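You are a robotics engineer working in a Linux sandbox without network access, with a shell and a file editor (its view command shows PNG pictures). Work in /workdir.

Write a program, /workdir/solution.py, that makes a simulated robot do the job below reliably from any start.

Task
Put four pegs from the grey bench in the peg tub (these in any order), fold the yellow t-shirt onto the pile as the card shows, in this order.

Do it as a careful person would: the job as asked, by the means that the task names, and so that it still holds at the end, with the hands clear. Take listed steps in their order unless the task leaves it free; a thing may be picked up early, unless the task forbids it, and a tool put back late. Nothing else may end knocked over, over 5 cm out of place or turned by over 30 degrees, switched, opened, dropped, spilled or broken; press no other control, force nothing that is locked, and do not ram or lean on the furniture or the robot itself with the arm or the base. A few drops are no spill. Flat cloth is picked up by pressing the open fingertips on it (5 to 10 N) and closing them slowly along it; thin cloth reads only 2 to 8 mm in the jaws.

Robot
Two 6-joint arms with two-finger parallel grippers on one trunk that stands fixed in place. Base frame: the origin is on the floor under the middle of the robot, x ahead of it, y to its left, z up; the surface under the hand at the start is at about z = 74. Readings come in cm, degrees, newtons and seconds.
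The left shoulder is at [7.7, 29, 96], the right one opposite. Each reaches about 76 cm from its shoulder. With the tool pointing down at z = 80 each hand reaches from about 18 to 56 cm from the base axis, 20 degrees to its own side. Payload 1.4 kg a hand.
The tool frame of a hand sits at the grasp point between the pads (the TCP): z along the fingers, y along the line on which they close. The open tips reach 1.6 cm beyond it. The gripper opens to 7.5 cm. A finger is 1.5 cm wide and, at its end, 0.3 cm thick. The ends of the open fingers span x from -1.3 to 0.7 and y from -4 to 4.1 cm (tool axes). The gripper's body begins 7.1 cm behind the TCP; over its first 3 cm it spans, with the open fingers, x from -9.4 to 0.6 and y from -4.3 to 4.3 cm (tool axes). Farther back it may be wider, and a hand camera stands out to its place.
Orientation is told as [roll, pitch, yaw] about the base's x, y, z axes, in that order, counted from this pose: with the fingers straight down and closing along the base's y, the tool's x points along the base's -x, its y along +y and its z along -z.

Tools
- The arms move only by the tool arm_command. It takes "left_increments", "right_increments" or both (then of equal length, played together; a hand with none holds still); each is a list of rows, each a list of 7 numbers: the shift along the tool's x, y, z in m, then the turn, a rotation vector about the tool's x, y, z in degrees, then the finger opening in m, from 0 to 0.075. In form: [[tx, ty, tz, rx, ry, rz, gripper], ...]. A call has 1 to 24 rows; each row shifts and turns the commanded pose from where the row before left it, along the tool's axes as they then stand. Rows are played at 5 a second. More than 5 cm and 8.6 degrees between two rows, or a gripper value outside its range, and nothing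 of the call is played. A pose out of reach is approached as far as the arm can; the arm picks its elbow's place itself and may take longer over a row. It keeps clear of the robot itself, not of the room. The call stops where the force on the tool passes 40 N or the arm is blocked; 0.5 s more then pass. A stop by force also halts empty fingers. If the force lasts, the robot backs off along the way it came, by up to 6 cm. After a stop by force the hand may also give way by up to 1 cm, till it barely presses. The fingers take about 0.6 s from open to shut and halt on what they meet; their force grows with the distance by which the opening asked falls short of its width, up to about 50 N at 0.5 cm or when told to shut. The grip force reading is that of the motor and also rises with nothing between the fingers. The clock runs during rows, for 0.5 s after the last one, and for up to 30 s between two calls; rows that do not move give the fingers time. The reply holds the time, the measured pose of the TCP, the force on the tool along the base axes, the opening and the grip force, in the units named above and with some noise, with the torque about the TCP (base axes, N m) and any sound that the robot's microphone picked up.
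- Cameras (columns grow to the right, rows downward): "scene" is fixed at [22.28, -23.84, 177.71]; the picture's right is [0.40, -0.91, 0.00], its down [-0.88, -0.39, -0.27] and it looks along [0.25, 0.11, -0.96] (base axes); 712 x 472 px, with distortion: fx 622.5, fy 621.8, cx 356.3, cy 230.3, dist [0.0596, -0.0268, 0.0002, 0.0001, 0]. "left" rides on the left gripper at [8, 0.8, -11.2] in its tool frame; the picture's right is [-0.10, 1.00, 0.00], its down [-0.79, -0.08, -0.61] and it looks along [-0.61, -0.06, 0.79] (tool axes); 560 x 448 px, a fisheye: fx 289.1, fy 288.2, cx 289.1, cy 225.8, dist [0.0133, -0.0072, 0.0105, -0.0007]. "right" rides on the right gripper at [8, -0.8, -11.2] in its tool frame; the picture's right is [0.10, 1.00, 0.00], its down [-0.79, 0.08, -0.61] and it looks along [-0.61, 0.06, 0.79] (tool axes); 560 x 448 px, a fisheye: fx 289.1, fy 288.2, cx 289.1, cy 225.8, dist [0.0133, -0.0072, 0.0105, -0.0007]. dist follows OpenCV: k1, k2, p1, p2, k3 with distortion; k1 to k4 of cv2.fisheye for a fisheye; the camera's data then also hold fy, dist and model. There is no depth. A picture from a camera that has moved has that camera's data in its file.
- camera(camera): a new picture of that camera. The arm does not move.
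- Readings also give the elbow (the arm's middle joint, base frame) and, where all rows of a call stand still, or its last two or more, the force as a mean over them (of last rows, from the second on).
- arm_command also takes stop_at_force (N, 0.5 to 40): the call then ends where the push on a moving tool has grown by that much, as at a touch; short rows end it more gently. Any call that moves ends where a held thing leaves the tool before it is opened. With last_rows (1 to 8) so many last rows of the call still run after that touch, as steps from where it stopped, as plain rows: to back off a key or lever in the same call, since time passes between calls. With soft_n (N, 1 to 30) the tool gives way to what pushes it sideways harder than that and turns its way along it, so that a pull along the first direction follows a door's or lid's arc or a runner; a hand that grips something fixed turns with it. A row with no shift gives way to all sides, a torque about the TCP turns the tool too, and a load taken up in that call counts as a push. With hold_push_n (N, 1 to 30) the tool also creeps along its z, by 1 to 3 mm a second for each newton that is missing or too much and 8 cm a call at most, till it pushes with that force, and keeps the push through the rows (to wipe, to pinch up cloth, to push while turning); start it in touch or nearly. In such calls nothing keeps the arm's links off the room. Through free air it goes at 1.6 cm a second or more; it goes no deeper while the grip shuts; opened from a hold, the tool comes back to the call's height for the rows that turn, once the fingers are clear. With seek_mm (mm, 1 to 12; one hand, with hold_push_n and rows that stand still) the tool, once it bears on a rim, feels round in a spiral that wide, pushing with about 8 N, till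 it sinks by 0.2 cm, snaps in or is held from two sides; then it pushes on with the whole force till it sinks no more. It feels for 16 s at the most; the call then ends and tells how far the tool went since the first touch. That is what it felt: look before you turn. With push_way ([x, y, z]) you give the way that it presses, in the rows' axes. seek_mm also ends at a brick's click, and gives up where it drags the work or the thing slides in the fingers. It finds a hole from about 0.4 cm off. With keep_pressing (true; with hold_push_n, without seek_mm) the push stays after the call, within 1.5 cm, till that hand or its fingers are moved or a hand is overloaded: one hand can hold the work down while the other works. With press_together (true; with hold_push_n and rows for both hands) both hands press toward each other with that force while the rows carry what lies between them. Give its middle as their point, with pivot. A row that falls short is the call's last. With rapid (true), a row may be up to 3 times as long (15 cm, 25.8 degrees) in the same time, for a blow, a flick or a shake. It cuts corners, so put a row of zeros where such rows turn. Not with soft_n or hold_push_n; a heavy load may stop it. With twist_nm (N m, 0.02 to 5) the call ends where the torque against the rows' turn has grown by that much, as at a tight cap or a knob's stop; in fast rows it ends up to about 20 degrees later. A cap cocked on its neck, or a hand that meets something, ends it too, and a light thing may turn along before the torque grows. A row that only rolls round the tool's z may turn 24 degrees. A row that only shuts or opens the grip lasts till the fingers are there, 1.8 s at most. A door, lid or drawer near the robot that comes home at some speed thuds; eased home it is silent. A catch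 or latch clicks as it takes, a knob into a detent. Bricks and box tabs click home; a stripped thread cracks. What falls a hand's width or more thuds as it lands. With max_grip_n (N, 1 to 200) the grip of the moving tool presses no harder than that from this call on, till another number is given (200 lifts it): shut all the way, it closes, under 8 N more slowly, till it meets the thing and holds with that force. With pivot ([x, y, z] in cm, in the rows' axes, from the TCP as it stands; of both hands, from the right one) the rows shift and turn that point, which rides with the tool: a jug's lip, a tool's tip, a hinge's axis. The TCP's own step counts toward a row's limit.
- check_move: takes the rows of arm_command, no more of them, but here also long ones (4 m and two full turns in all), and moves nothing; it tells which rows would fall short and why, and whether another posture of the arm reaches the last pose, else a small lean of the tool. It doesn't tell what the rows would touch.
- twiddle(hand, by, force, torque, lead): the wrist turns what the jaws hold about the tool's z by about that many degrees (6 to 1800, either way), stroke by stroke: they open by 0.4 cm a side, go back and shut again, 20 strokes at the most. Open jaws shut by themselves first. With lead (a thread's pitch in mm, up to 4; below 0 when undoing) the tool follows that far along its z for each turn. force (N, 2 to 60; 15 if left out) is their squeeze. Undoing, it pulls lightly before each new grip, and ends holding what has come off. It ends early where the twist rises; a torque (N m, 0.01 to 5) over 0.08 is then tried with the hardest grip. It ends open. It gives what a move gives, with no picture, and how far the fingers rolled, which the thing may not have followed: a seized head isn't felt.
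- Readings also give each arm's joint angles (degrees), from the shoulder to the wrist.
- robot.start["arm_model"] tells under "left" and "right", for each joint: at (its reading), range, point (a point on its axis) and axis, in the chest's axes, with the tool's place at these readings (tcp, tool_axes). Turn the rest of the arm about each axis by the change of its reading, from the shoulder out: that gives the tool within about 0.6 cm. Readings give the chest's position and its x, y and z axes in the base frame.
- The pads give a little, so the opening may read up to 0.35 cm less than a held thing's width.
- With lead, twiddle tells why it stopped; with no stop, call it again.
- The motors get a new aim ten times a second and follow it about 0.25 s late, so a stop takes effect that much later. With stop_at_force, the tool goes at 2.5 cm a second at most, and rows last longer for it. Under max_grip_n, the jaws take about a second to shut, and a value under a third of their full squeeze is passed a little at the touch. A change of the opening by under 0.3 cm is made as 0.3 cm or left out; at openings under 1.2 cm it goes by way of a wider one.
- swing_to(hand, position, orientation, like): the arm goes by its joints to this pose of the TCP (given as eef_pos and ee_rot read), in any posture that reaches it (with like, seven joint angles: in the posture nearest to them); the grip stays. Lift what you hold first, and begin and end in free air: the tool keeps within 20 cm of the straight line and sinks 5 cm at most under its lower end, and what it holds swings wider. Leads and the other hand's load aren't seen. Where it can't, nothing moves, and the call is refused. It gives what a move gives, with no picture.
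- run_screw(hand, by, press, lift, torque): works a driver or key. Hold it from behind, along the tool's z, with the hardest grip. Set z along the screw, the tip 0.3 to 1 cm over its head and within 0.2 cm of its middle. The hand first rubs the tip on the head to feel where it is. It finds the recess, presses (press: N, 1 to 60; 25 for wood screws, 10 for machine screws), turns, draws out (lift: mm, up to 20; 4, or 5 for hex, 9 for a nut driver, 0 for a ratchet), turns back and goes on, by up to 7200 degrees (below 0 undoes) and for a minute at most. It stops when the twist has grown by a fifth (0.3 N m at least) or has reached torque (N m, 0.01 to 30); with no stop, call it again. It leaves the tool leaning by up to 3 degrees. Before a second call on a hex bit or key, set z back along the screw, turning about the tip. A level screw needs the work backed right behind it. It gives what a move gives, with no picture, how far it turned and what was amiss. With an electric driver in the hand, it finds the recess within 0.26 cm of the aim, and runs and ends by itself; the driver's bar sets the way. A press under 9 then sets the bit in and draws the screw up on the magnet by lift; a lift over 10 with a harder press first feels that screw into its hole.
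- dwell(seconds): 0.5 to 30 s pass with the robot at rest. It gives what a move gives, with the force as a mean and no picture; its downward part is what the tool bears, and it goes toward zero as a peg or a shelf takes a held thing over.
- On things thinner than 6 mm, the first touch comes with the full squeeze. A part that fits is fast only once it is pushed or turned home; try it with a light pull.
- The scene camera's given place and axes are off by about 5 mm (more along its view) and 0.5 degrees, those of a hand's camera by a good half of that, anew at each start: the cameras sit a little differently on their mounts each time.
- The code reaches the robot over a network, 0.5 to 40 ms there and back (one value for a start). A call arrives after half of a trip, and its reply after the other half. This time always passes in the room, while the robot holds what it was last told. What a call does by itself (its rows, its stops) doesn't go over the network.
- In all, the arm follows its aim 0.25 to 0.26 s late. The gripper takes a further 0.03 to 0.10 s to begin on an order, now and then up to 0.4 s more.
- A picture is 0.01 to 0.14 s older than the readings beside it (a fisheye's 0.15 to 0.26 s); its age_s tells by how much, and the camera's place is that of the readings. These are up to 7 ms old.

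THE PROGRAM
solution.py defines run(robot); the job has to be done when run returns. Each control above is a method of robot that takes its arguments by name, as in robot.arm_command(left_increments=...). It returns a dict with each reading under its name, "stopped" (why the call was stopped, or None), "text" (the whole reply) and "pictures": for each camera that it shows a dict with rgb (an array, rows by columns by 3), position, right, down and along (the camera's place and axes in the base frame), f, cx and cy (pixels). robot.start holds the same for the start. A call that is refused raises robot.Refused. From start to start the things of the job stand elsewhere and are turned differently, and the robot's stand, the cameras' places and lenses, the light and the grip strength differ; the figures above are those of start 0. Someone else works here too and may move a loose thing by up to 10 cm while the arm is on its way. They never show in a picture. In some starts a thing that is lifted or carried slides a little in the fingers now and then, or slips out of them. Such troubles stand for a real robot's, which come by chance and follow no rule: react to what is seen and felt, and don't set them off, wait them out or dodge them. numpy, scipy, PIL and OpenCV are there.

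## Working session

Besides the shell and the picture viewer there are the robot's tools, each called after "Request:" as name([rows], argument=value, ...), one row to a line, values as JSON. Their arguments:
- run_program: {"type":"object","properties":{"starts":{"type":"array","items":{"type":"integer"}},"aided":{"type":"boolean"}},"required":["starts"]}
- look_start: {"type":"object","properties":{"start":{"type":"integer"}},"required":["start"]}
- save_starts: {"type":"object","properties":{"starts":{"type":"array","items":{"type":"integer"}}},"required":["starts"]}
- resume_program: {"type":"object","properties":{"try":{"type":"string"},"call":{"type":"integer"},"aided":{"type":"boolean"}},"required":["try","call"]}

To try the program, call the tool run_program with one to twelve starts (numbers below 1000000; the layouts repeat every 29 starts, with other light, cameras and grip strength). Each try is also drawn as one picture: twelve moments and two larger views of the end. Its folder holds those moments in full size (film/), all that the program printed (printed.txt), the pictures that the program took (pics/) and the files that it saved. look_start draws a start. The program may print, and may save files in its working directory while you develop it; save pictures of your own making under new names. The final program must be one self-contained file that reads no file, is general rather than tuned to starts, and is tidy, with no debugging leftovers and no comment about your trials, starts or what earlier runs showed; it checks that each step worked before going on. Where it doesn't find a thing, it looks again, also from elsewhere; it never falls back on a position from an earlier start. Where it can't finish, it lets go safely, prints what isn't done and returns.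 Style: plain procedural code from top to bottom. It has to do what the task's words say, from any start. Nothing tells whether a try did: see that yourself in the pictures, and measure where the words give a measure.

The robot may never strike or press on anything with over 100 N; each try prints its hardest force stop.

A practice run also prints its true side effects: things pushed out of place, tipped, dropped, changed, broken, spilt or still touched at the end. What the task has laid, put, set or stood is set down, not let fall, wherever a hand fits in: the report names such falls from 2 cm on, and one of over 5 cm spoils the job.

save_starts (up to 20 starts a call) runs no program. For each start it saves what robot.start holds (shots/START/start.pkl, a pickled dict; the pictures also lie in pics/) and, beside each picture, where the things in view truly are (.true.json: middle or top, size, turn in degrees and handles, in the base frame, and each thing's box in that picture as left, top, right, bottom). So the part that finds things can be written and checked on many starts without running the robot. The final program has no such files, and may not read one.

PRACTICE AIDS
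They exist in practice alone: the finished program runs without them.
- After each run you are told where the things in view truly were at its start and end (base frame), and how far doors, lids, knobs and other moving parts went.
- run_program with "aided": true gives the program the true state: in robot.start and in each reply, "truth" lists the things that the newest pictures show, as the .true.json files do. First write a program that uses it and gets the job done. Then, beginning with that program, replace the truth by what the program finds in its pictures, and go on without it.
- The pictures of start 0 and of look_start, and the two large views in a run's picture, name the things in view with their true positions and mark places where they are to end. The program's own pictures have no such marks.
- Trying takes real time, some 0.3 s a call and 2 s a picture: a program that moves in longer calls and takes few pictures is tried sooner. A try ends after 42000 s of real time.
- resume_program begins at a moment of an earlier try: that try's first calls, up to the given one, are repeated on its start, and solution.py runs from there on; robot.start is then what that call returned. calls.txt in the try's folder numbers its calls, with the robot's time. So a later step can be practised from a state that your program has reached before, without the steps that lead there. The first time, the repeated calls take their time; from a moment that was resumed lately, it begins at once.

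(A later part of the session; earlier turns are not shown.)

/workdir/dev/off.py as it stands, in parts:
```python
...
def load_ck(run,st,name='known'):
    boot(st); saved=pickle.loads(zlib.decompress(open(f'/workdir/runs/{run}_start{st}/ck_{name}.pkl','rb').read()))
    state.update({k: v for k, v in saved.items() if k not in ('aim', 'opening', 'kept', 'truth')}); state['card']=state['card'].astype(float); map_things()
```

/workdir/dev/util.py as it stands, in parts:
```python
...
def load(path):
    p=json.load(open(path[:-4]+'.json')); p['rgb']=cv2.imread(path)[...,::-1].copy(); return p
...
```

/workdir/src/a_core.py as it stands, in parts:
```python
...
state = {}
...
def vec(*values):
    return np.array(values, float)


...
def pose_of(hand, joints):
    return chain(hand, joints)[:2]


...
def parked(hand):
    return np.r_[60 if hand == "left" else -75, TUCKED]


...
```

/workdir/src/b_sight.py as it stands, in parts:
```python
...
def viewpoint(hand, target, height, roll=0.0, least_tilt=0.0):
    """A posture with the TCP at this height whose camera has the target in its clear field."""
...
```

View /workdir/tmp/s.png

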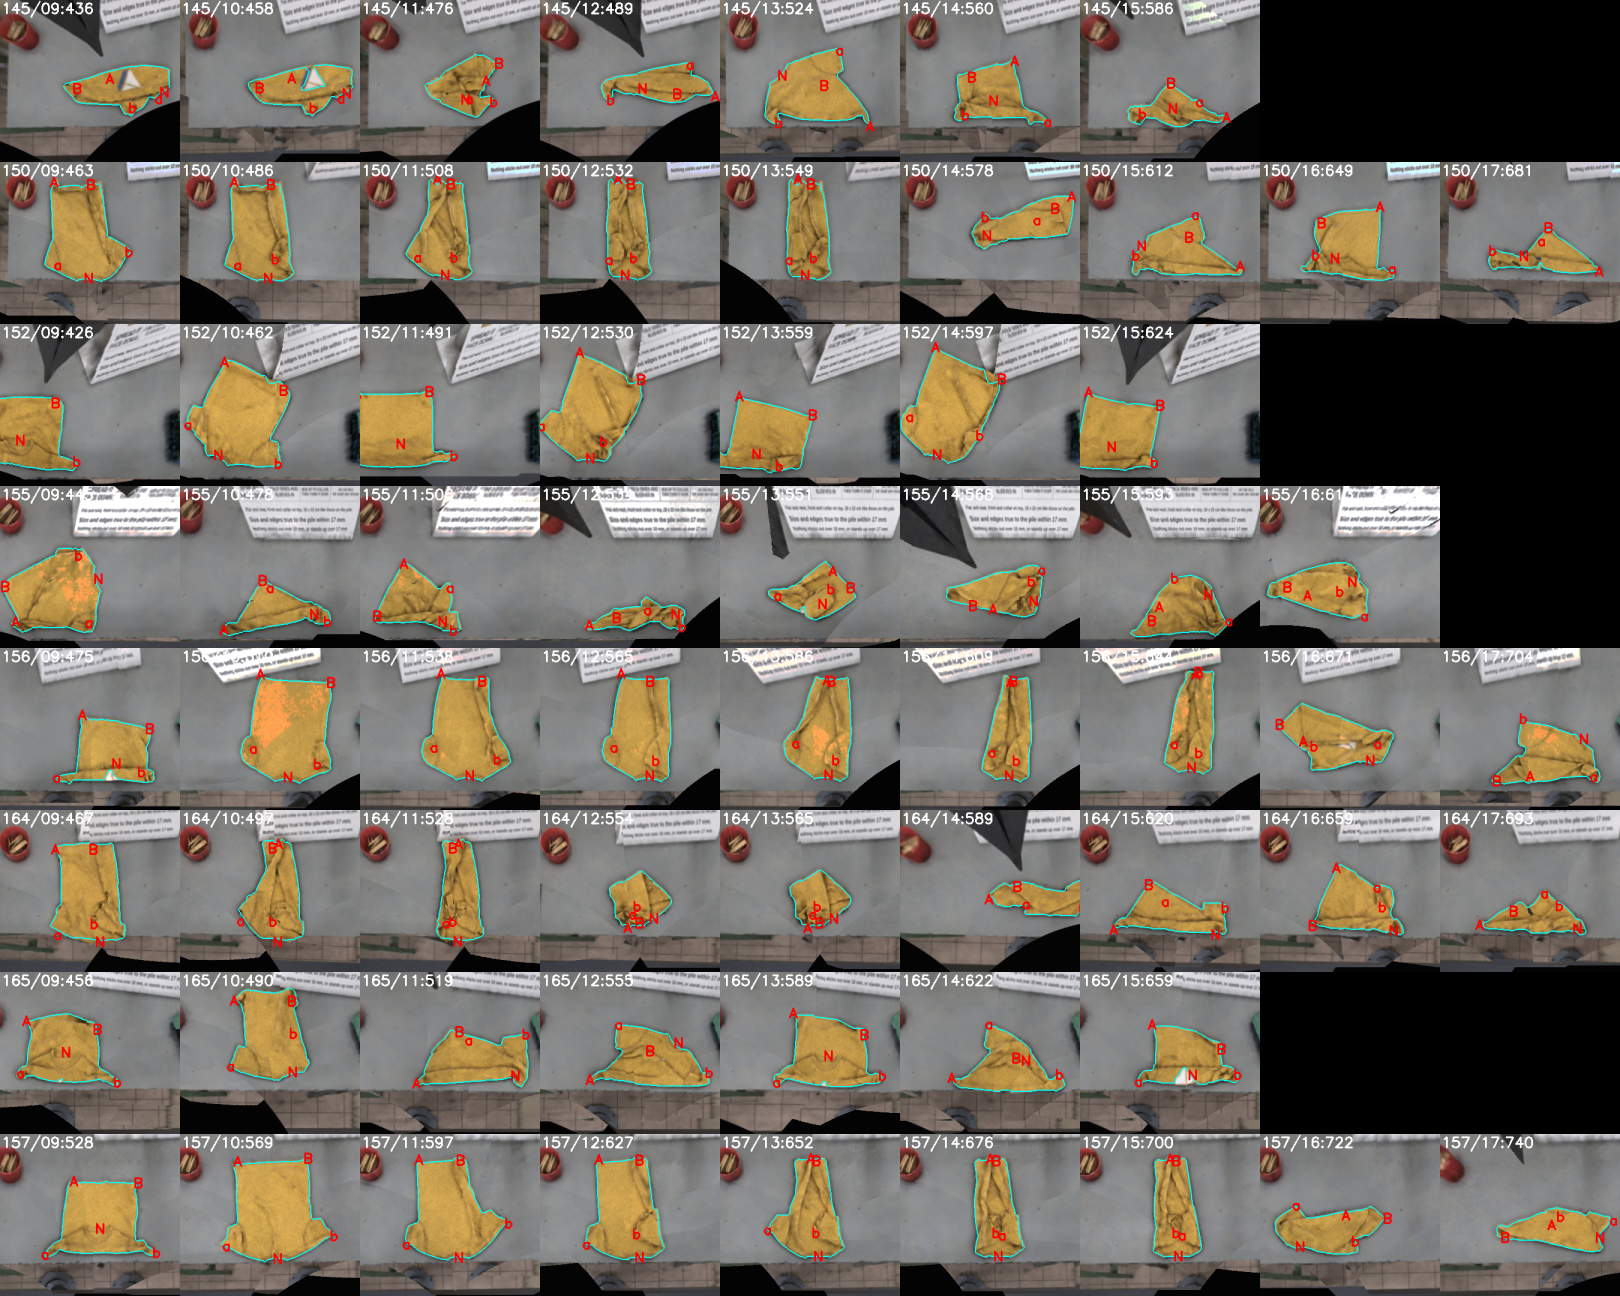

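```bash
cd /workdir; cat > dev/t3.py <<'E'
from off import *
np.set_printoptions(precision=1,suppress=True,linewidth=200)
V=pickle.load(open('runs/034_start147/views.pkl','rb')); load_ck('034',147); print(state['offsets'])
for v in V:
    if 100<v['ncall']<165: print(v['ncall'],v['hand'],v['motors'],pose_of(v['hand'],v['motors'])[0],v['other'])
for p in ((39.4,8.2),(29.5,13.3)):
    state['aim']['right']=pose_of('right',parked('right')-state['offsets']['right'])
    j=viewpoint('left',vec(*p),96); print(j-state['offsets']['left'],pose_of('left',j-state['offsets']['left'])[0])
import json
m=pickle.load(open('shots/2/start.pkl','rb'))['arm_model']['left']; print(m)
E
python3 dev/t3.py; ls runs/034_start147 | head -20; sed -n '/checkpoint known/,/checkpoint pegs/p' runs/034_start157/log.txt | cut -c1-200 | head -40; grep -l swing_to dev/*.py
```

```text
{'left': array([ 4.1,  3.8, -1.6,  7.4,  1.6,  0.1]), 'right': array([ 1.4,  1. , -0. , -0. , -1.3,  2. ])}
103 left [-28.2  43.2  43.8  68.4  88.1  -1.6] [50.4  6.7 98.9] [-74.4  -0.5  92.6  75.8  90.1   0.7]
107 left [-55.9  34.6  58.9  76.9  88.4  -1.3] [29.5 -4.1 97.8] [-74.4  -0.5  92.6  75.8  90.1   0.7]
114 left [-27.6  40.4  48.   66.5  88.3  -0.8] [50.1  7.5 99.2] [-74.4  -0.6  92.6  75.8  90.1   0.6]
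121 left [-62.1  42.2  45.6  77.4  88.5  -1.2] [ 27.7 -10.3  98.1] [-74.4  -0.6  92.6  75.8  90.1   0.7]
134 left [-27.7  39.8  49.4  66.1  88.4  -0.6] [49.8  7.4 98.9] [-74.4  -0.7  92.7  75.8  90.1   0.6]
141 left [-38.2  43.3  44.6  76.9  88.4  -1.4] [42.6  1.6 97.8] [-74.4  -0.7  92.7  75.8  90.1   0.6]
157 left [-41.3  12.2  89.5  74.3  88.8  -1.4] [28.7 10.3 98.5] [-74.9  -0.3  91.8  76.3  90.    0.3]
164 left [-27.5  39.2  50.6  64.8  87.8  -1.2] [50.1  7.6 98.9] [-74.9  -0.3  91.9  76.3  90.    0.3]
[-38.2  42.5  45.8  82.   88.4  -1.1] [40.6  3.2 97.8]
[-40.8  12.5  92.1  65.8  88.4  -1.4] [30.9  9.  97. ]
{'at': [-26.15, 5.23, 0.0, 95.82, 78.68, 90.46, -26.61], 'range': [[-148.0, 173.0], [-88.0, 118.0], [0.0, 0.0], [2.0, 175.0], [-88.0, 88.0], [2.0, 178.0], [-118.0, 118.0]], 'point': [[6.0, 30.0, -4.09], [7.8, 30.88, 0.0], [7.8, 30.88, 0.0], [9.96, 31.94, 26.29], [32.57, 43.04, 27.48], [36.15, 44.8, 20.1], [32.61, 43.09, 16.55]], 'axis': [[0.0, 0.0, -1.0], [-0.4407, 0.8977, 0.0], [0.0, 0.0, 0.0], [-0.4407, 0.8977, 0.0], [-0.4407, 0.8977, 0.0], [0.8976, 0.4407, 0.0048], [-0.0007, -0.0094, 1.0]], 'slides': [False, False, False, False, False, False, False], 'tcp': [28.21, 43.25, 3.45], 'tool_axes': [[-1.0, 0.008, -0.0006], [0.008, 0.9999, 0.0094], [0.0007, 0.0094, -1.0]]}
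calls.txt
ck_known.pkl
film
film.png
log.txt
pics
printed.txt
solution.py
views.pkl
100:142/216 checkpoint known
100:142/220 pegs 0 [41.0,-2.5] [42.0,7.5] [46.6,-9.7] [45.4,15.0]
103:149/227 peg left [41.1,-2.4] -149.4 32.2 [[41.0, -2.9, 74.8]]
106:154/232 took 1.5 [0.2,0.0,-0.0]
110:158/239 tub [68.1,4.6] 1.5 [[68.2, 3.5, 76.3]]
112:162/243 drop [0.0,-0.0,0.1]
117:167/249 peg left [42.1,7.6] -169.7 19.5 [[42.1, 7.0, 74.8]]
120:172/253 took 1.5 [0.0,0.1,-0.0]
124:176/258 tub [68.1,4.5] 1.5 [[68.2, 3.5, 76.3]]
126:179/262 drop [-0.1,0.3,0.0]
131:185/269 peg left [46.9,-9.7] 174.1 19.5 [[46.5, -10.3, 74.8]]
134:190/272 took 1.5 [-0.0,0.0,0.1]
138:194/280 tub [68.0,4.6] 1.5 [[68.2, 3.5, 76.3]]
140:197/284 drop [0.1,0.0,0.3]
145:204/291 peg left [45.2,15.2] 156.6 19.0 [[45.5, 14.6, 74.8]]
150:210/299 press [-0.2,0.1,-0.2,0.7,3.0]
151:211/300 STOP stopped in row 2 (left hand): the force on the tool passed its limit at 40 N (the readings are from after the stop); the commanded pose is now the measured one [] [-19.8,36.2,137.3,-4
152:212/301 press [-0.0,-0.0,-0.1,0.5,4.2]
153:213/302 press [0.1,-0.0,0.3,0.5,24.0]
155:214/303 took 0.0 [-0.2,-0.1,-0.3]
155:214/303 trouble a peg was missed
198:268/357 pegs 3 [47.0,9.2]
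201:273/362 peg left [47.2,8.7] 156.2 19.0 [[47.4, 8.0, 74.8]]
204:278/365 took 1.5 [-0.1,-0.0,0.0]
208:282/370 tub [68.1,4.6] 1.5 [[68.2, 3.5, 76.3]]
210:285/376 drop [0.4,0.0,0.2]
256:344/426 pegs 4
256:344/427 spread at [68.2,-1.0] 180.0 5.599999904632568
262:358/439 rim left 0.6 [68.4,4.4] [66.0,33.0] [-18.9,72.0,43.6,41.8,95.1,-107.8]
268:368/451 checkpoint pegs
```

```bash
cd /workdir; wc -l src/*; cat src/a_core.py src/b_sight.py
```

```text
  448 src/a_core.py
  261 src/b_sight.py
  120 src/c_bench.py
  209 src/d_pegs.py
  549 src/e_cloth.py
  166 src/f_fold.py
  242 src/g_pile.py
 1995 total
"""Put four pegs in the tub, then fold the yellow t-shirt onto the pile as the card shows.

Lengths are in cm and angles in degrees, in the base frame. Arm postures are six joint angles.
"""
import itertools

import cv2
import numpy as np
from scipy import ndimage, optimize
from scipy.spatial.transform import Rotation

HANDS = ("left", "right")
OTHER = {"left": "right", "right": "left"}
BASE = {"left": np.array([6.0, 30.0, 96.0]), "right": np.array([6.0, -30.0, 96.0])}
PLATE = np.array([16.7, 44.0, 86.0])
JOINT_LOW = np.array([-140.0, -80.0, 18.0, -85.0, 8.0, -115.0])
JOINT_HIGH = np.array([140.0, 112.0, 170.0, 85.0, 172.0, 115.0])
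TUCKED = np.array([0.0, 92.0, 76.0, 90.0, 0.0])
ALL_ROUND = np.arange(-180, 180, 5.0)
UP = np.array([0.0, 0.0, 1.0])
DOWN = np.diag([-1.0, 1.0, -1.0])
BENCH = 74.0
PEG_SEEN = BENCH + 1.0
TUB_HEIGHT = 4.5
TUB_RADIUS = 5.6
TUB_SEEN = BENCH + 3.6
PILE_SEEN = BENCH + 3.5
CARD_SLOPE = 2.7
PEGS = 4
PEG_OPENING = 3.6
LENGTH, BREADTH = 43.5, 30.6
PINCH = 3.5
PRESS = 0.65
HEM_SHIFT = 37.0
AT_HEM, AT_SLEEVE = 7.2, 8.8
DRAG_PRESS = 1.0
WIDE = 7.4
FOLD_TRIES = 3

# What the hand hides in the picture of its own camera.
SHUT_FINGERS = np.array([[284, 184], [306, 184], [372, 285], [384, 322], [425, 332], [425, 448], [150, 448],
                         [150, 332], [200, 322], [214, 285]])
OPEN_FINGERS = np.array([[205, 170], [390, 165], [505, 305], [480, 448], [110, 448], [95, 315]])

# Top views of the bench are images on this grid: rows run toward the robot, columns to its right.
CELL = 0.25
GRID_X, GRID_Y = np.meshgrid(np.arange(100, -25, -CELL), np.arange(75, -100, -CELL), indexing="ij")
GRID = np.stack([GRID_X, GRID_Y], -1)

# Balls that cover the hand (tool frame) and the arm as they are, and as the robot keeps them off its other arm.
HAND_BALLS = np.array([[-1.5, 2.5, -3], [-1.5, -2.5, -3], [-7.5, 2.5, -9], [-7.5, -2.5, -9], [-1.5, 2.5, -9],
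                       [-1.5, -2.5, -9], [8.3, 0, -11.6], [3.5, 0, -12], [-4.45, 0, -13]])
BALL_RADII = np.array([2.0] * 8 + [4.5] * 10)
ZONE_BALLS = np.array([[-1, 4.8, -1.2], [-1, -4.8, -1.2], [-9.6, 6.4, -8.9], [-9.6, -6.4, -8.9], [-0.6, 6.7, -10.4],
                       [-0.6, -6.7, -10.4], [-4.4, 3.6, -17.8], [-4.4, -3.6, -17.8], [8.9, 0, -13], [-8.4, 0, -19.8]])
ZONE_RADII = np.array([1.5, 1.5, 1.6, 1.6, 1.3, 1.3, 3.2, 3.2, 1.9, 4.6, 2.9, 5.7, 4.8, 4.8, 4.8, 9, 6, 5, 5])
ON_ROBOT = 3

state = {}


class Trouble(Exception):
    """A step could not be planned or did not work."""


# ---------------------------------------------------------------- geometry

def vec(*values):
    return np.array(values, float)


def norm(v):
    return np.linalg.norm(v, axis=-1)


def unit(angle):
    return np.stack([np.cos(np.radians(angle)), np.sin(np.radians(angle))], -1)


def heading(v):
    return np.degrees(np.arctan2(v[..., 1], v[..., 0]))


def wrap(angle, period=360):
    return (angle + period / 2) % period - period / 2


def short_of(room, margin):
    return np.clip(margin - room, 0, None)


def at(xy, z):
    """Points with these ground positions and heights."""
    xy, z = np.broadcast_arrays(np.asarray(xy, float), np.asarray(z, float)[..., None])
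    return np.concatenate([xy, z[..., :1]], -1)


def turned(rotvec):
    rotvec = np.asarray(rotvec, float)
    return Rotation.from_rotvec(rotvec.reshape(-1, 3), degrees=True).as_matrix().reshape(rotvec.shape + (3,))


def placed(shape, origin, angle):
    """A flat shape, its first axis turned to this angle and its origin put there; one for each origin."""
    origin, angle = np.asarray(origin)[..., None, :], np.asarray(angle)[..., None]
    return origin + shape[:, :1] * unit(angle) + shape[:, 1:] * unit(angle + 90)


def cell(xy):
    row = np.clip(np.rint((GRID_X[0, 0] - xy[..., 0]) / CELL), 0, GRID_X.shape[0] - 1)
    column = np.clip(np.rint((GRID_Y[0, 0] - xy[..., 1]) / CELL), 0, GRID_X.shape[1] - 1)
    return np.nan_to_num(row).astype(int), np.nan_to_num(column).astype(int)


def depth(mask):
    """For each cell, how far it lies inside the mask; below zero outside of it."""
    inside = cv2.distanceTransform(mask.astype(np.uint8), cv2.DIST_L2, 5)
    outside = cv2.distanceTransform((~mask).astype(np.uint8), cv2.DIST_L2, 5)
    return np.clip(np.where(mask, inside - 0.5, 0.5 - outside) * CELL, -200, 200)


def opened(mask, radius):
    return depth(depth(mask) > radius) > -radius


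def closed(mask, radius):
    return depth(depth(mask) > -radius) > radius


def patches(mask, least):
    """The connected parts of a mask with at least this area, the largest first."""
    count, labels, stats, _ = cv2.connectedComponentsWithStats(mask.astype(np.uint8))
    order = sorted(range(1, count), key=lambda k: -stats[k, 4])
    return [labels == k for k in order if stats[k, 4] * CELL ** 2 >= least]


# ---------------------------------------------------------------- the arms

def tool(yaw, tilt=0.0, toward=None):
    """Tool axes: fingers down, turned by yaw, then tilted so that they point toward that heading."""
    yaw, tilt, toward = np.broadcast_arrays(yaw, tilt, yaw if toward is None else toward)
    return turned(at(unit(toward - 90.0), 0) * tilt[..., None]) @ turned(UP * yaw[..., None]) @ DOWN


def bearing(hand, xy):
    return heading(np.asarray(xy)[..., :2] - BASE[hand][:2])


def chain(hand, joints):
    """TCP, tool axes and the places of shoulder, elbow, wrist and last joint."""
    base, shoulder, elbow, pitch, swing, roll = np.moveaxis(np.radians(joints), -1, 0)[..., None]
    out = np.concatenate([np.cos(base), np.sin(base), 0 * base], -1)
    side = np.cross(UP, out)
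    upper, fore, link = (out * np.sin(t) + UP * np.cos(t)
                         for t in (shoulder, shoulder + elbow - 0.2402, shoulder + elbow + pitch))
    places = [BASE[hand] + 2 * out]
    for length, way in ((26.4, upper), (25.22, fore), (7.41, link)):
        places.append(places[-1] + length * way)
    z = link * np.sin(swing) + side * np.cos(swing)
    x = np.cross(side, link)
    x = x * np.cos(roll) + np.cross(z, x) * np.sin(roll)
    return places[-1] + 16.6 * z + 4.45 * x, np.stack([x, np.cross(z, x), z], -1), places


def pose_of(hand, joints):
    return chain(hand, joints)[:2]


def solve(hand, tcp, axes, limited=True):
    """The joints that give this pose; NaN where there are none."""
    x, z = axes[..., 0], axes[..., 2]
    last = tcp - 16.6 * z - 4.45 * x - BASE[hand]
    base = heading(last)
    out, side = at(unit(base), 0), at(unit(base + 90), 0)
    pitch = np.arctan2((z * out).sum(-1), z[..., 2]) % (2 * np.pi)
    far = (last * out).sum(-1) - 2 - 7.41 * np.sin(pitch)
    high = last[..., 2] - 7.41 * np.cos(pitch)
    bend = np.arccos(np.clip((far ** 2 + high ** 2 - 26.4 ** 2 - 25.22 ** 2) / (2 * 26.4 * 25.22), -1, 1))
    shoulder = np.arctan2(far, high) - np.arctan2(25.22 * np.sin(bend), 26.4 + 25.22 * np.cos(bend))
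    unrolled = np.cross(side, out * np.sin(pitch)[..., None] + UP * np.cos(pitch)[..., None])
    roll = np.arctan2((x * np.cross(z, unrolled)).sum(-1), (x * unrolled).sum(-1))
    swing = np.arccos(np.clip((z * side).sum(-1), -1, 1))
    joints = np.degrees(np.stack([np.radians(base), shoulder, bend + 0.2402, pitch - shoulder - bend - 0.2402,
                                  swing, roll], -1))
    if limited:
        motors = joints - state["offsets"][hand]
        cramped = motors[..., 2] - motors[..., 1] > 175
        joints[((motors < JOINT_LOW) | (motors > JOINT_HIGH)).any(-1) | (bend < 0.2) | cramped] = np.nan
    return joints


def balls(hand, joints, cover=HAND_BALLS):
    """Middles of the balls that cover a hand and its arm."""
    tcp, axes, (shoulder, elbow, wrist, last) = chain(hand, joints)
    arm = [last, wrist] + [wrist + (elbow - wrist) * k for k in (0.25, 0.5, 0.75, 1)]
    arm += [elbow + (shoulder - elbow) * k for k in (0.33, 0.67, 1)]
    return np.concatenate([tcp[..., None, :] + cover @ np.swapaxes(axes, -1, -2), np.stack(arm, -2)], -2)


def on_plate(points):
    """Whether these places are over the robot's own top plate."""
    return (points[..., 0] < PLATE[0]) & (abs(points[..., 1]) < PLATE[1])


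def set_heights(heights):
    """Keep a map of how high things stand, widened for each size of ball."""
    heights = np.where(on_plate(GRID), np.maximum(heights, PLATE[2] + 1.5), heights)
    state["heights"] = {}
    for radius in set(BALL_RADII):
        disc = cv2.getStructuringElement(cv2.MORPH_ELLIPSE, (2 * int(radius / CELL) + 1,) * 2)
        state["heights"][radius] = cv2.dilate(heights.astype(np.float32), disc)


def headroom(hand, joints):
    """How far the hand and arm, but for the fingertips, stay above everything; below zero if out of reach."""
    middles = balls(hand, joints)
    room = [middles[..., k, 2] - radius - state["heights"][radius][cell(middles[..., k, :])]
            for k, radius in enumerate(BALL_RADII[:-ON_ROBOT])]
    as_read = balls(hand, joints - state["offsets"][hand], ZONE_BALLS)[..., :-ON_ROBOT, :]
    as_read[..., 1] = abs(as_read[..., 1])
    off_plate = (norm(np.maximum(as_read - PLATE, 0)) - ZONE_RADII[:-ON_ROBOT]).min(-1)
    return np.nan_to_num(np.minimum(np.min(room, 0), 4 * (off_plate - 0.7)), nan=-99)


def leeway(hand, joints, other=None):
    """How far the whole hand and arm stay off everything, the other arm included."""
    other = aim_joints(OTHER[hand]) if other is None else other
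    tcp = pose_of(hand, joints)[0]
    tips = tcp[..., 2] - 2.6 - state["heights"][4.5][cell(tcp)]
    apart = gap({hand: joints, OTHER[hand]: other}) - 2.5
    return np.nan_to_num(np.min([headroom(hand, joints), tips, apart], 0), nan=-99)


def gap(joints):
    """How far the two arms stay apart, both truly and by their motors' readings."""
    gaps = []
    for read in (0, 1):
        left, right = (balls(hand, joints[hand] - read * state["offsets"][hand], ZONE_BALLS) for hand in HANDS)
        apart = norm(left[..., :, None, :] - right[..., None, :, :]) - ZONE_RADII - ZONE_RADII[:, None]
        gaps.append(apart.min((-1, -2)) + 2 * (1 - read))
    return np.nan_to_num(np.minimum(*gaps), nan=-99)


def postures(hand, tcp, yaw, margin=0.3):
    """For each point, joints that put the TCP there, as upright and as near to this yaw as they can; else NaN."""
    tilts = np.r_[np.arange(0, 50, 3.0), np.arange(50, 111, 6.0), -8, -16, -24, 10, 20, 30, 40, 50]
    inward = np.arange(len(tilts)) >= len(tilts) - 5
    facing = bearing(hand, tcp)[..., None]
    roll = np.clip(wrap(np.asarray(yaw)[..., None] - facing), -105, 105)
    joints = solve(hand, tcp[..., None, :], tool(facing + roll, tilts, np.where(inward, 180, facing)))
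    cost = np.where(headroom(hand, joints) > margin, abs(tilts) + 2 * short_of(joints[..., 2], 30), np.inf)
    best = np.take_along_axis(joints, cost.argmin(-1)[..., None, None], -2)[..., 0, :]
    return np.where(np.isfinite(cost.min(-1))[..., None], best, np.nan)


def tip_drop(axes, opening):
    """How far the lowest fingertip is under the TCP."""
    x, y, z = np.moveaxis(axes[..., 2, :], -1, 0)
    return np.maximum(0.8 * x, -0.7 * x) + abs(y) * (opening / 2 + 0.2) - 1.6 * z


def choices(*options):
    """Every combination of these options, as one flat array for each."""
    return [grid.ravel().astype(float) for grid in np.meshgrid(*options)]


def read_pose(hand):
    reply = state["reply"]
    axes = Rotation.from_euler("xyz", reply[hand + "_ee_rot"], degrees=True).as_matrix() @ DOWN
    return vec(*reply[hand + "_eef_pos"]), axes


def read_joints(hand):
    """Where the joints truly are."""
    return solve(hand, *read_pose(hand), limited=False) + state["offsets"][hand]


def aim_joints(hand):
    """Where the joints were last told to be."""
    return solve(hand, *state["aim"][hand], limited=False) + state["offsets"][hand]


def aim_point(hand):
    return pose_of(hand, aim_joints(hand))[0]


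def lag(hand):
    """How far the TCP stays off its aim."""
    return pose_of(hand, read_joints(hand))[0] - aim_point(hand)


def width(hand):
    return state["reply"][hand + "_width"]


def holds(hand):
    return width(hand) > 0.05 and state["opening"][hand] == 0


# ---------------------------------------------------------------- moving

def between(ways, shares):
    """Postures at these places along a list of postures, counted in steps of the list."""
    return np.stack([np.interp(shares, np.arange(len(ways)), joint) for joint in np.transpose(ways)], -1)


def paced(ways, step):
    """Rows of postures for each hand that follow its way at an even speed, the hands in step."""
    count = len(next(iter(ways.values()))) - 1
    shares = np.linspace(0, count, 30 * count + 1)
    effort = np.full(len(shares) - 1, 1e-6)
    for hand, way in ways.items():
        tcp, axes = pose_of(hand, between(way, shares))
        turn = Rotation.from_matrix(np.swapaxes(axes[:-1], 1, 2) @ axes[1:]).magnitude()
        effort = np.max([effort, norm(np.diff(tcp, axis=0)) / step, np.degrees(turn) / 7.9], 0)
    total = np.concatenate([[0], np.cumsum(effort)])
    shares = np.interp(np.linspace(0, total[-1], int(np.ceil(total[-1])) + 1)[1:], total, shares)
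    return {hand: between(way, shares) for hand, way in ways.items()}


def move(*legs, step=4.6, opening=None, rest=0, **options):
    """Play legs of {hand: postures to pass}, with the fingers going to this opening, then rest some rows."""
    ways = {hand: [aim_joints(hand)] for hand in legs[0]}
    for leg in legs:
        for hand, rows in paced({h: [ways[h][-1], *leg[h]] for h in leg}, step).items():
            ways[hand] += list(rows)
    ways = {hand: np.array(way[1:] + way[-1:] * rest) for hand, way in ways.items()}
    if opening is not None:
        state["opening"].update(dict.fromkeys(ways, opening))
    while len(next(iter(ways.values()))):
        rows = {hand + "_increments": rows_through(hand, way[:24]) for hand, way in ways.items()}
        ways = {hand: way[24:] for hand, way in ways.items()}
        reply = state["reply"] = state["robot"].arm_command(**rows, **options)
        if reply["stopped"] or "out of reach" in reply["text"]:
            log("STOP", reply["stopped"], [l for l in reply["text"].split("\n") if "reach" in l], *map(aim_joints, ways))  #dev
            short = max(norm(lag(hand)) for hand in ways)
            state["aim"].update({hand: read_pose(hand) for hand in ways})
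            if reply["stopped"] or short > 3:
                raise Trouble(reply["stopped"] or "a move fell short")
            if len(next(iter(ways.values()))):
                move(ways, step=step, **options)
            return


def rows_through(hand, way):
    """The rows that take a hand from its aim through these postures, the last of which becomes its aim."""
    rows = []
    for goal in zip(*pose_of(hand, way - state["offsets"][hand])):
        (tcp, axes), state["aim"][hand] = state["aim"][hand], goal
< truncated lines 359-392 >
...s[0], *detour, lifts[1]], np.linspace(0, len(detour) + 1, 60)), other).min()
        if room > best[0] + 0.3:
            best = room, [lifts[0]], detour + [lifts[1]], [goal]
        if best[0] > 1.5:
            break
    if best[0] < min(0, gap({hand: start, OTHER[hand]: other}) - 2.5) - 0.5:
        return None
    legs = []
    for leg in best[1:]:
        if abs(leg[-1] - start).max() > 0.01 or len(leg) > 1:
            legs.append({hand: leg})
        start = leg[-1]
    return legs or [{hand: [goal]}]


def parked(hand):
    return np.r_[60 if hand == "left" else -75, TUCKED]


def travel(goals, opening=None, rest=0):
    """Take the hands to these postures one after the other, by way of their parking places if need be."""
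    aside = [[]] + [[(hand, parked(hand)) for hand in hands] for count in (1, 2)
                    for hands in itertools.permutations(HANDS, count) if not any(map(holds, hands))]
    for first, then in itertools.product(aside, itertools.permutations(goals.items())):
        places, trips = {hand: aim_joints(hand) for hand in HANDS}, []
        for hand, goal in first + list(then):
            trips.append(route(hand, places[hand], goal, places[OTHER[hand]]))
            places[hand] = goal
            if trips[-1] is None:
                break
        else:
            for legs in trips:
                move(*legs, opening=opening if list(legs[0])[0] in goals else None, rest=rest)
            return
    raise Trouble("there is no clear way for the hands")


def rise(hands, height, opening=None):
    """Lift these hands straight up, as far as they can go."""
    goals = {}
    for hand in hands:
        lifts = (raised(hand, aim_joints(hand), height * share) for share in (1, 0.6, 0.3))
        goals[hand] = [next((lift for lift in lifts if lift is not None), aim_joints(hand))]
    move(goals, opening=opening)


def park(hand):
    """Take a hand out of the way, to its own side."""
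    if abs(parked(hand) - aim_joints(hand)).max() > 8:
        travel({hand: parked(hand)})


def wake(robot):
    state.clear()
    state.update(robot=robot, reply=robot.start, offsets={}, skew={}, tint={}, mount={}, misses=dict.fromkeys(HANDS, 0))
    for hand in HANDS:
        state["offsets"][hand], state["skew"][hand], state["tint"][hand] = np.zeros(6), np.zeros(3), np.zeros(3)
        tcp, axes = read_pose(hand)
        picture = robot.start["pictures"][hand]
        state["mount"][hand] = (picture["position"] - tcp) @ axes, axes.T @ frame_of(picture)
    state["aim"] = {hand: read_pose(hand) for hand in HANDS}
    state["opening"] = {hand: min(width(hand), 7.5) for hand in HANDS}
    far = np.min([norm(GRID - BASE[hand][:2]) for hand in HANDS], 0)
    set_heights(np.clip(BENCH + CARD_SLOPE * np.maximum(far - 54, GRID_X - 58), BENCH + 7, BENCH + 27))


# ---------------------------------------------------------------- seeing

def frame_of(picture):
    return np.stack([picture["right"], picture["down"], picture["along"]], 1)


def snapshot(hand):
    """A picture from a hand once it has come to rest, with the motor angles at which it was taken."""
    for _ in range(8):
        before = read_pose(hand)[0]
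        state["reply"] = state["robot"].dwell(seconds=0.5)
        if norm(read_pose(hand)[0] - before) < 0.08:
            break
    if norm(lag(hand)) > 1.8:
        log("resync", hand, lag(hand))  #dev
        state["aim"][hand] = read_pose(hand)
    reply = state["robot"].camera(camera=hand)
    state["truth"] = reply.get("truth")  #dev
    picture = reply["pictures"][hand]
    place, frame = state["mount"][hand]
    axes = frame_of(picture) @ frame.T
    motors = solve(hand, picture["position"] - axes @ place, axes, limited=False)
    hidden = SHUT_FINGERS if width(hand) < 1.2 else OPEN_FINGERS
    view = dict(picture, hand=hand, motors=motors, hidden=hidden, other=read_joints(OTHER[hand]))
    state.setdefault("views", []).append(dict(view, rgb=None, truth=state["truth"], ncall=CALLS[0]))  #dev
    return view


def lens(view):
    """Where the camera truly was, and its axes."""
    hand = view["hand"]
    tcp, axes = pose_of(hand, view["motors"] + state["offsets"][hand])
    place, frame = state["mount"][hand]
    return tcp + axes @ place, axes @ frame @ turned(state["skew"][hand])


def pixels(view, points):
    place, frame = lens(view)
    local = (points - place) @ frame
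    side = norm(local[..., :2]) + 1e-9
    angle = np.minimum(np.arctan2(side, local[..., 2]), 1.3)
    spread = angle * np.polyval([*view["dist"][::-1], 1], angle ** 2)
    return local[..., :2] * (spread / side)[..., None] * (view["f"], view["fy"]) + (view["cx"], view["cy"])


def clear_field(view):
    """The part of a picture that shows the room and not the robot."""
    clear = np.zeros(view["rgb"].shape[:2], np.uint8)
    cv2.circle(clear, (int(view["cx"]), int(view["cy"])), int(view["f"] * 1.04), 1, -1)
    cv2.fillPoly(clear, [view["hidden"]], 0)
    middles = balls(OTHER[view["hand"]], view["other"])
    for pixel, size in zip(pixels(view, middles), (BALL_RADII + 3) / norm(middles - lens(view)[0])):
        cv2.circle(clear, tuple(pixel.astype(int).tolist()), int(min(size, 1) * view["f"]), 0, -1)
    return cv2.erode(clear, np.ones((5, 5)), borderValue=0)


def is_grey(colours):
    red, green, blue = np.moveaxis(colours, -1, 0)
    return (abs(red - blue) < 0.11) & (abs(red - green) < 0.075)


def top_view(view, z):
    """A picture laid on the grid at this height, and how well each cell is seen.

    The colours are logarithms, with the bench at zero. Highlights are stretched, as the camera clips them.
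    """
    place = lens(view)[0]
    points = at(GRID, z)
    where = pixels(view, points).astype(np.float32)
    colours = cv2.remap(view["rgb"].astype(np.float32), where, None, cv2.INTER_LINEAR)
    colours = np.log(colours + 8 * np.maximum(colours - 244, 0) + 4)
    colours = cv2.GaussianBlur(colours, (0, 0), 0.6) - state["tint"][view["hand"]]
    over_plate = place + (points - place) * (place[2] - PLATE[2]) / (place[2] - z)
    seen = (cv2.remap(clear_field(view), where, None, cv2.INTER_NEAREST) > 0) & ~on_plate(over_plate)
    distance = norm(points - place)
    quality = seen * (place[2] - z) / distance * (30 / np.maximum(distance, 30)) ** 2
    grey = colours[is_grey(colours) & (quality > 0.15), 1]
    return colours - (np.percentile(grey, 40) if len(grey) else np.log(130)), quality


def mosaic(views, z):
    """One top view made of the best parts of several pictures."""
    colours, quality = top_view(views[0], z)
    for view in views[1:]:
        more, better = top_view(view, z)
        colours = np.where((better > quality)[..., None], more, colours)
        quality = np.maximum(quality, better)
    return colours, quality


def coloured(colours, name):
    red, green, blue = np.moveaxis(colours, -1, 0)
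    if name == "red":
        return (red - green > 0.7) & (red - blue > 0.7)
    if name == "yellow":
        return (green - blue > 0.5) & (red > green) & (red - green < 0.6)
    if name == "green":
        return (green - red > 0.25) & (green > blue - 0.05)
    if name == "wood":
        return (red - blue > 0.26) & (red - green < 0.5) & (red > -0.7)
    return is_grey(colours) & (abs(green) < 0.3)


def outline(mask):
    contours = cv2.findContours(mask.astype(np.uint8), cv2.RETR_EXTERNAL, cv2.CHAIN_APPROX_NONE)[0]
    columns, rows = max(contours, key=len)[:, 0].T
    return GRID[rows, columns]


def covered(corners):
    """The cells inside the convex outline of these points."""
    rows, columns = cell(corners)
    hull = cv2.convexHull(np.stack([columns, rows], 1).astype(np.int32))
    return cv2.fillPoly(np.zeros(GRID_X.shape, np.uint8), [hull], 1) > 0


def box_of(mask):
    """Middle, heading of the long side, length and breadth of the smallest rectangle round a mask."""
    middle, sides, angle = cv2.minAreaRect(outline(mask).astype(np.float32))
    return vec(*middle), angle + 90 * (sides[1] > sides[0]), max(sides) + CELL, min(sides) + CELL


def rim_of(mask, near=0.5, far=2.0):
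    """The cells just round a mask."""
    return depth(mask).clip(-far, -near) == depth(mask)


def whole(mask, quality):
    return quality[rim_of(mask, 0, 0.6)].min() > 0.05


def find_tub(view):
    """The middle of the red tub, if this picture shows all of it."""
    colours, quality = top_view(view, TUB_SEEN)
    for patch in patches(closed(coloured(colours, "red") & (quality > 0), 3), 55)[:1]:
        inside = depth(covered(outline(patch)))
        if 4.3 < inside.max() < 7 and whole(patch, quality):
            return GRID[inside > inside.max() - 0.3].mean(0)


def find_sail(view, z=PILE_SEEN):
    """The top shirt of the pile and the middle of the white sail printed on it, if this picture shows the sail."""
    colours, quality = top_view(view, z)
    for patch in patches(coloured(colours, "green") & (quality > 0), 120):
        top = opened(ndimage.binary_fill_holes(closed(patch, 2.5)), 1)
        sail = (depth(top) > 0.5) & (colours[..., 0] > 0.1) & (abs(colours[..., 0] - colours[..., 2]) < 0.2)
        if top.sum() * CELL ** 2 < 600 and 18 < sail.sum() * CELL ** 2 < 65 and whole(closed(sail, 1), quality):
            return top, GRID[sail].mean(0)


def slab_of(points):
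    """Middle and heading of a patch, and how far its length and breadth are off a peg's."""
    spreads, ways = np.linalg.eigh(np.cov(points.T))
    return points.mean(0), heading(ways[:, 1]), abs(np.sqrt(12 * spreads) - (2.0, 7.9))


def find_pegs(view, pairs=False):
    """Middle and heading of each peg that lies on the bench in this picture: by itself, or else against another."""
    colours, quality = top_view(view, PEG_SEEN)
    pegs = []
    cloth = depth(state["shirt"] if pairs else opened(coloured(colours, "yellow"), 1.2)) > -0.5
    for patch in patches(closed(coloured(colours, "wood") & ~cloth & (quality > 0), 0.4), 26 if pairs else 6):
        if patch.sum() * CELL ** 2 > (55 if pairs else 26) or not whole(patch, quality):
            continue
        points = GRID[patch]
        slabs = [slab_of(points)]
        if pairs:
            along = points @ unit(np.arange(0, 180, 10)).T
            halves = [half for share in (44, 50, 56) for half in (along > np.percentile(along, share, axis=0)).T]
            slabs = min(([slab_of(points[half]), slab_of(points[~half])] for half in halves),
                        key=lambda pair: norm(np.r_[pair[0][2], pair[1][2]]))
        bare = (is_grey(colours) | cloth & (not pairs))[rim_of(patch)].mean()
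        if bare > (0.75 if pairs else 0.55) and all((off < (1.3, 1.6)).all() for _, _, off in slabs):
            pegs += [(middle, angle) for middle, angle, _ in slabs]
    return pegs


def viewpoint(hand, target, height, roll=0.0, least_tilt=0.0):
    """A posture with the TCP at this height whose camera has the target in its clear field."""
    facing = bearing(hand, target)
    axes = tool(facing + roll, np.arange(least_tilt, 71, 5.0), facing)
    sight, place = axes @ vec(-0.2, 0, 0.98), axes @ state["mount"][hand][0]
    joints = solve(hand, at(target, BENCH) - sight * (BENCH - height - place[:, 2:]) / sight[:, 2:] - place, axes)
    joints = joints[leeway(hand, joints) > 2]
    return joints[0] if len(joints) else None


def look_from(hand, joints):
    travel({hand: joints}, opening=0, rest=2)
    return snapshot(hand)


# ---------------------------------------------------------------- getting to know the bench and the arms

def learn_tint(views):
    """Take the bench round the tub and the shirt for grey."""
    found = []
    for view in views:
        colours, quality = top_view(view, BENCH)
        for patch in patches((coloured(colours, "red") | coloured(colours, "yellow")) & (quality > 0.12), 50):
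            found.append(np.median(colours[rim_of(patch, 2, 8) & (quality > 0)], 0))
    found = [tint - tint[1] for tint in found if abs(tint - tint[1]).max() < 0.27]
    if found:
        state["tint"][views[0]["hand"]] += np.median(found, 0)
    return bool(found)


def sight_lines(views):
    """Match the pegs, the tub and the sail between pictures: their places, and each picture's rays to them."""
    sightings = []
    for view in views:
        tub, sail = find_tub(view), find_sail(view)
        points = [at(middle, PEG_SEEN) for middle, _ in find_pegs(view)]
        points += [] if tub is None else [at(tub, TUB_SEEN)]
        sightings.append((view, np.reshape(points, (-1, 3)), None if sail is None else at(sail[1], PILE_SEEN)))
    sails = [sail for _, _, sail in sightings if sail is not None]
    counts = np.array([len(points) for _, points, _ in sightings])
    if (counts > 1).sum() < 4 or not sails:
        raise Trouble("the pegs, the tub and the pile were not seen well enough")
    marks = sightings[np.where(counts > 5, 0, counts).argmax()][1]
    lines = []
    for view, points, sail in sightings:
        matches = [] if sail is None else [(sail, len(marks))]
        if len(points) > 1:
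            shifts = (marks[:, None] - points).reshape(-1, 3) * (1, 1, 0)
            misses = norm((marks[:, None] - points - shifts[:, None, None]) * (1, 1, 9))
            misses = misses[(misses.min(1).clip(0, 3).sum(1) + 0.1 * norm(shifts)).argmin()]
            matches += [(point, miss.argmin()) for point, miss in zip(points, misses.T) if miss.min() < 2.5]
        if matches:
            place, frame = lens(view)
            lines.append((view, (np.array([m[0] for m in matches]) - place) @ frame, [m[1] for m in matches]))
    return np.vstack([marks, np.median(sails, 0)]), lines


def calibrate(views):
    """Find the errors of the joints and cameras that make all pictures agree; give the sail's place."""
    marks, lines = sight_lines(views)
    blur = np.where(marks[:, 2] == TUB_SEEN, 0.018, 0.008)
    usual = np.r_[0, TUCKED]

    def misfit(guess):
        for hand, errors in zip(HANDS, guess[:18].reshape(2, 9)):
            state["offsets"][hand], state["skew"][hand] = errors[:6].copy(), errors[6:].copy()
        places = guess[18:].reshape(-1, 3)
        misses = [guess[:18] / np.tile([2.5] * 6 + [0.5, 0.2, 0.2], 2),
                  (places - marks)[:, 2] / np.where(marks[:, 2] == PEG_SEEN, 0.02, 0.5)]
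        misses += [(pose_of(hand, usual + state["offsets"][hand])[0] - pose_of(hand, usual)[0]) / 0.7 for hand in HANDS]
        for view, rays, which in lines:
            place, frame = lens(view)
            rays = rays @ frame.T
            miss = place + rays * (places[which, 2:] - place[2]) / rays[:, 2:] - places[which]
            miss = miss[:, :2] / (blur[which] * norm(rays) ** 2 / -rays[:, 2])[:, None]
            misses.append((miss / (1 + norm(miss)[:, None] ** 2 / 6) ** 0.4).ravel())
        return np.concatenate(misses)

    fit = optimize.least_squares(misfit, np.r_[np.zeros(18), marks.ravel()], max_nfev=40)
    log("calibrated", len(lines), np.median(abs(misfit(fit.x))), fit.x[:18], fit.x[-3:])  #dev
    misfit(fit.x)
    return fit.x[-3:]
```

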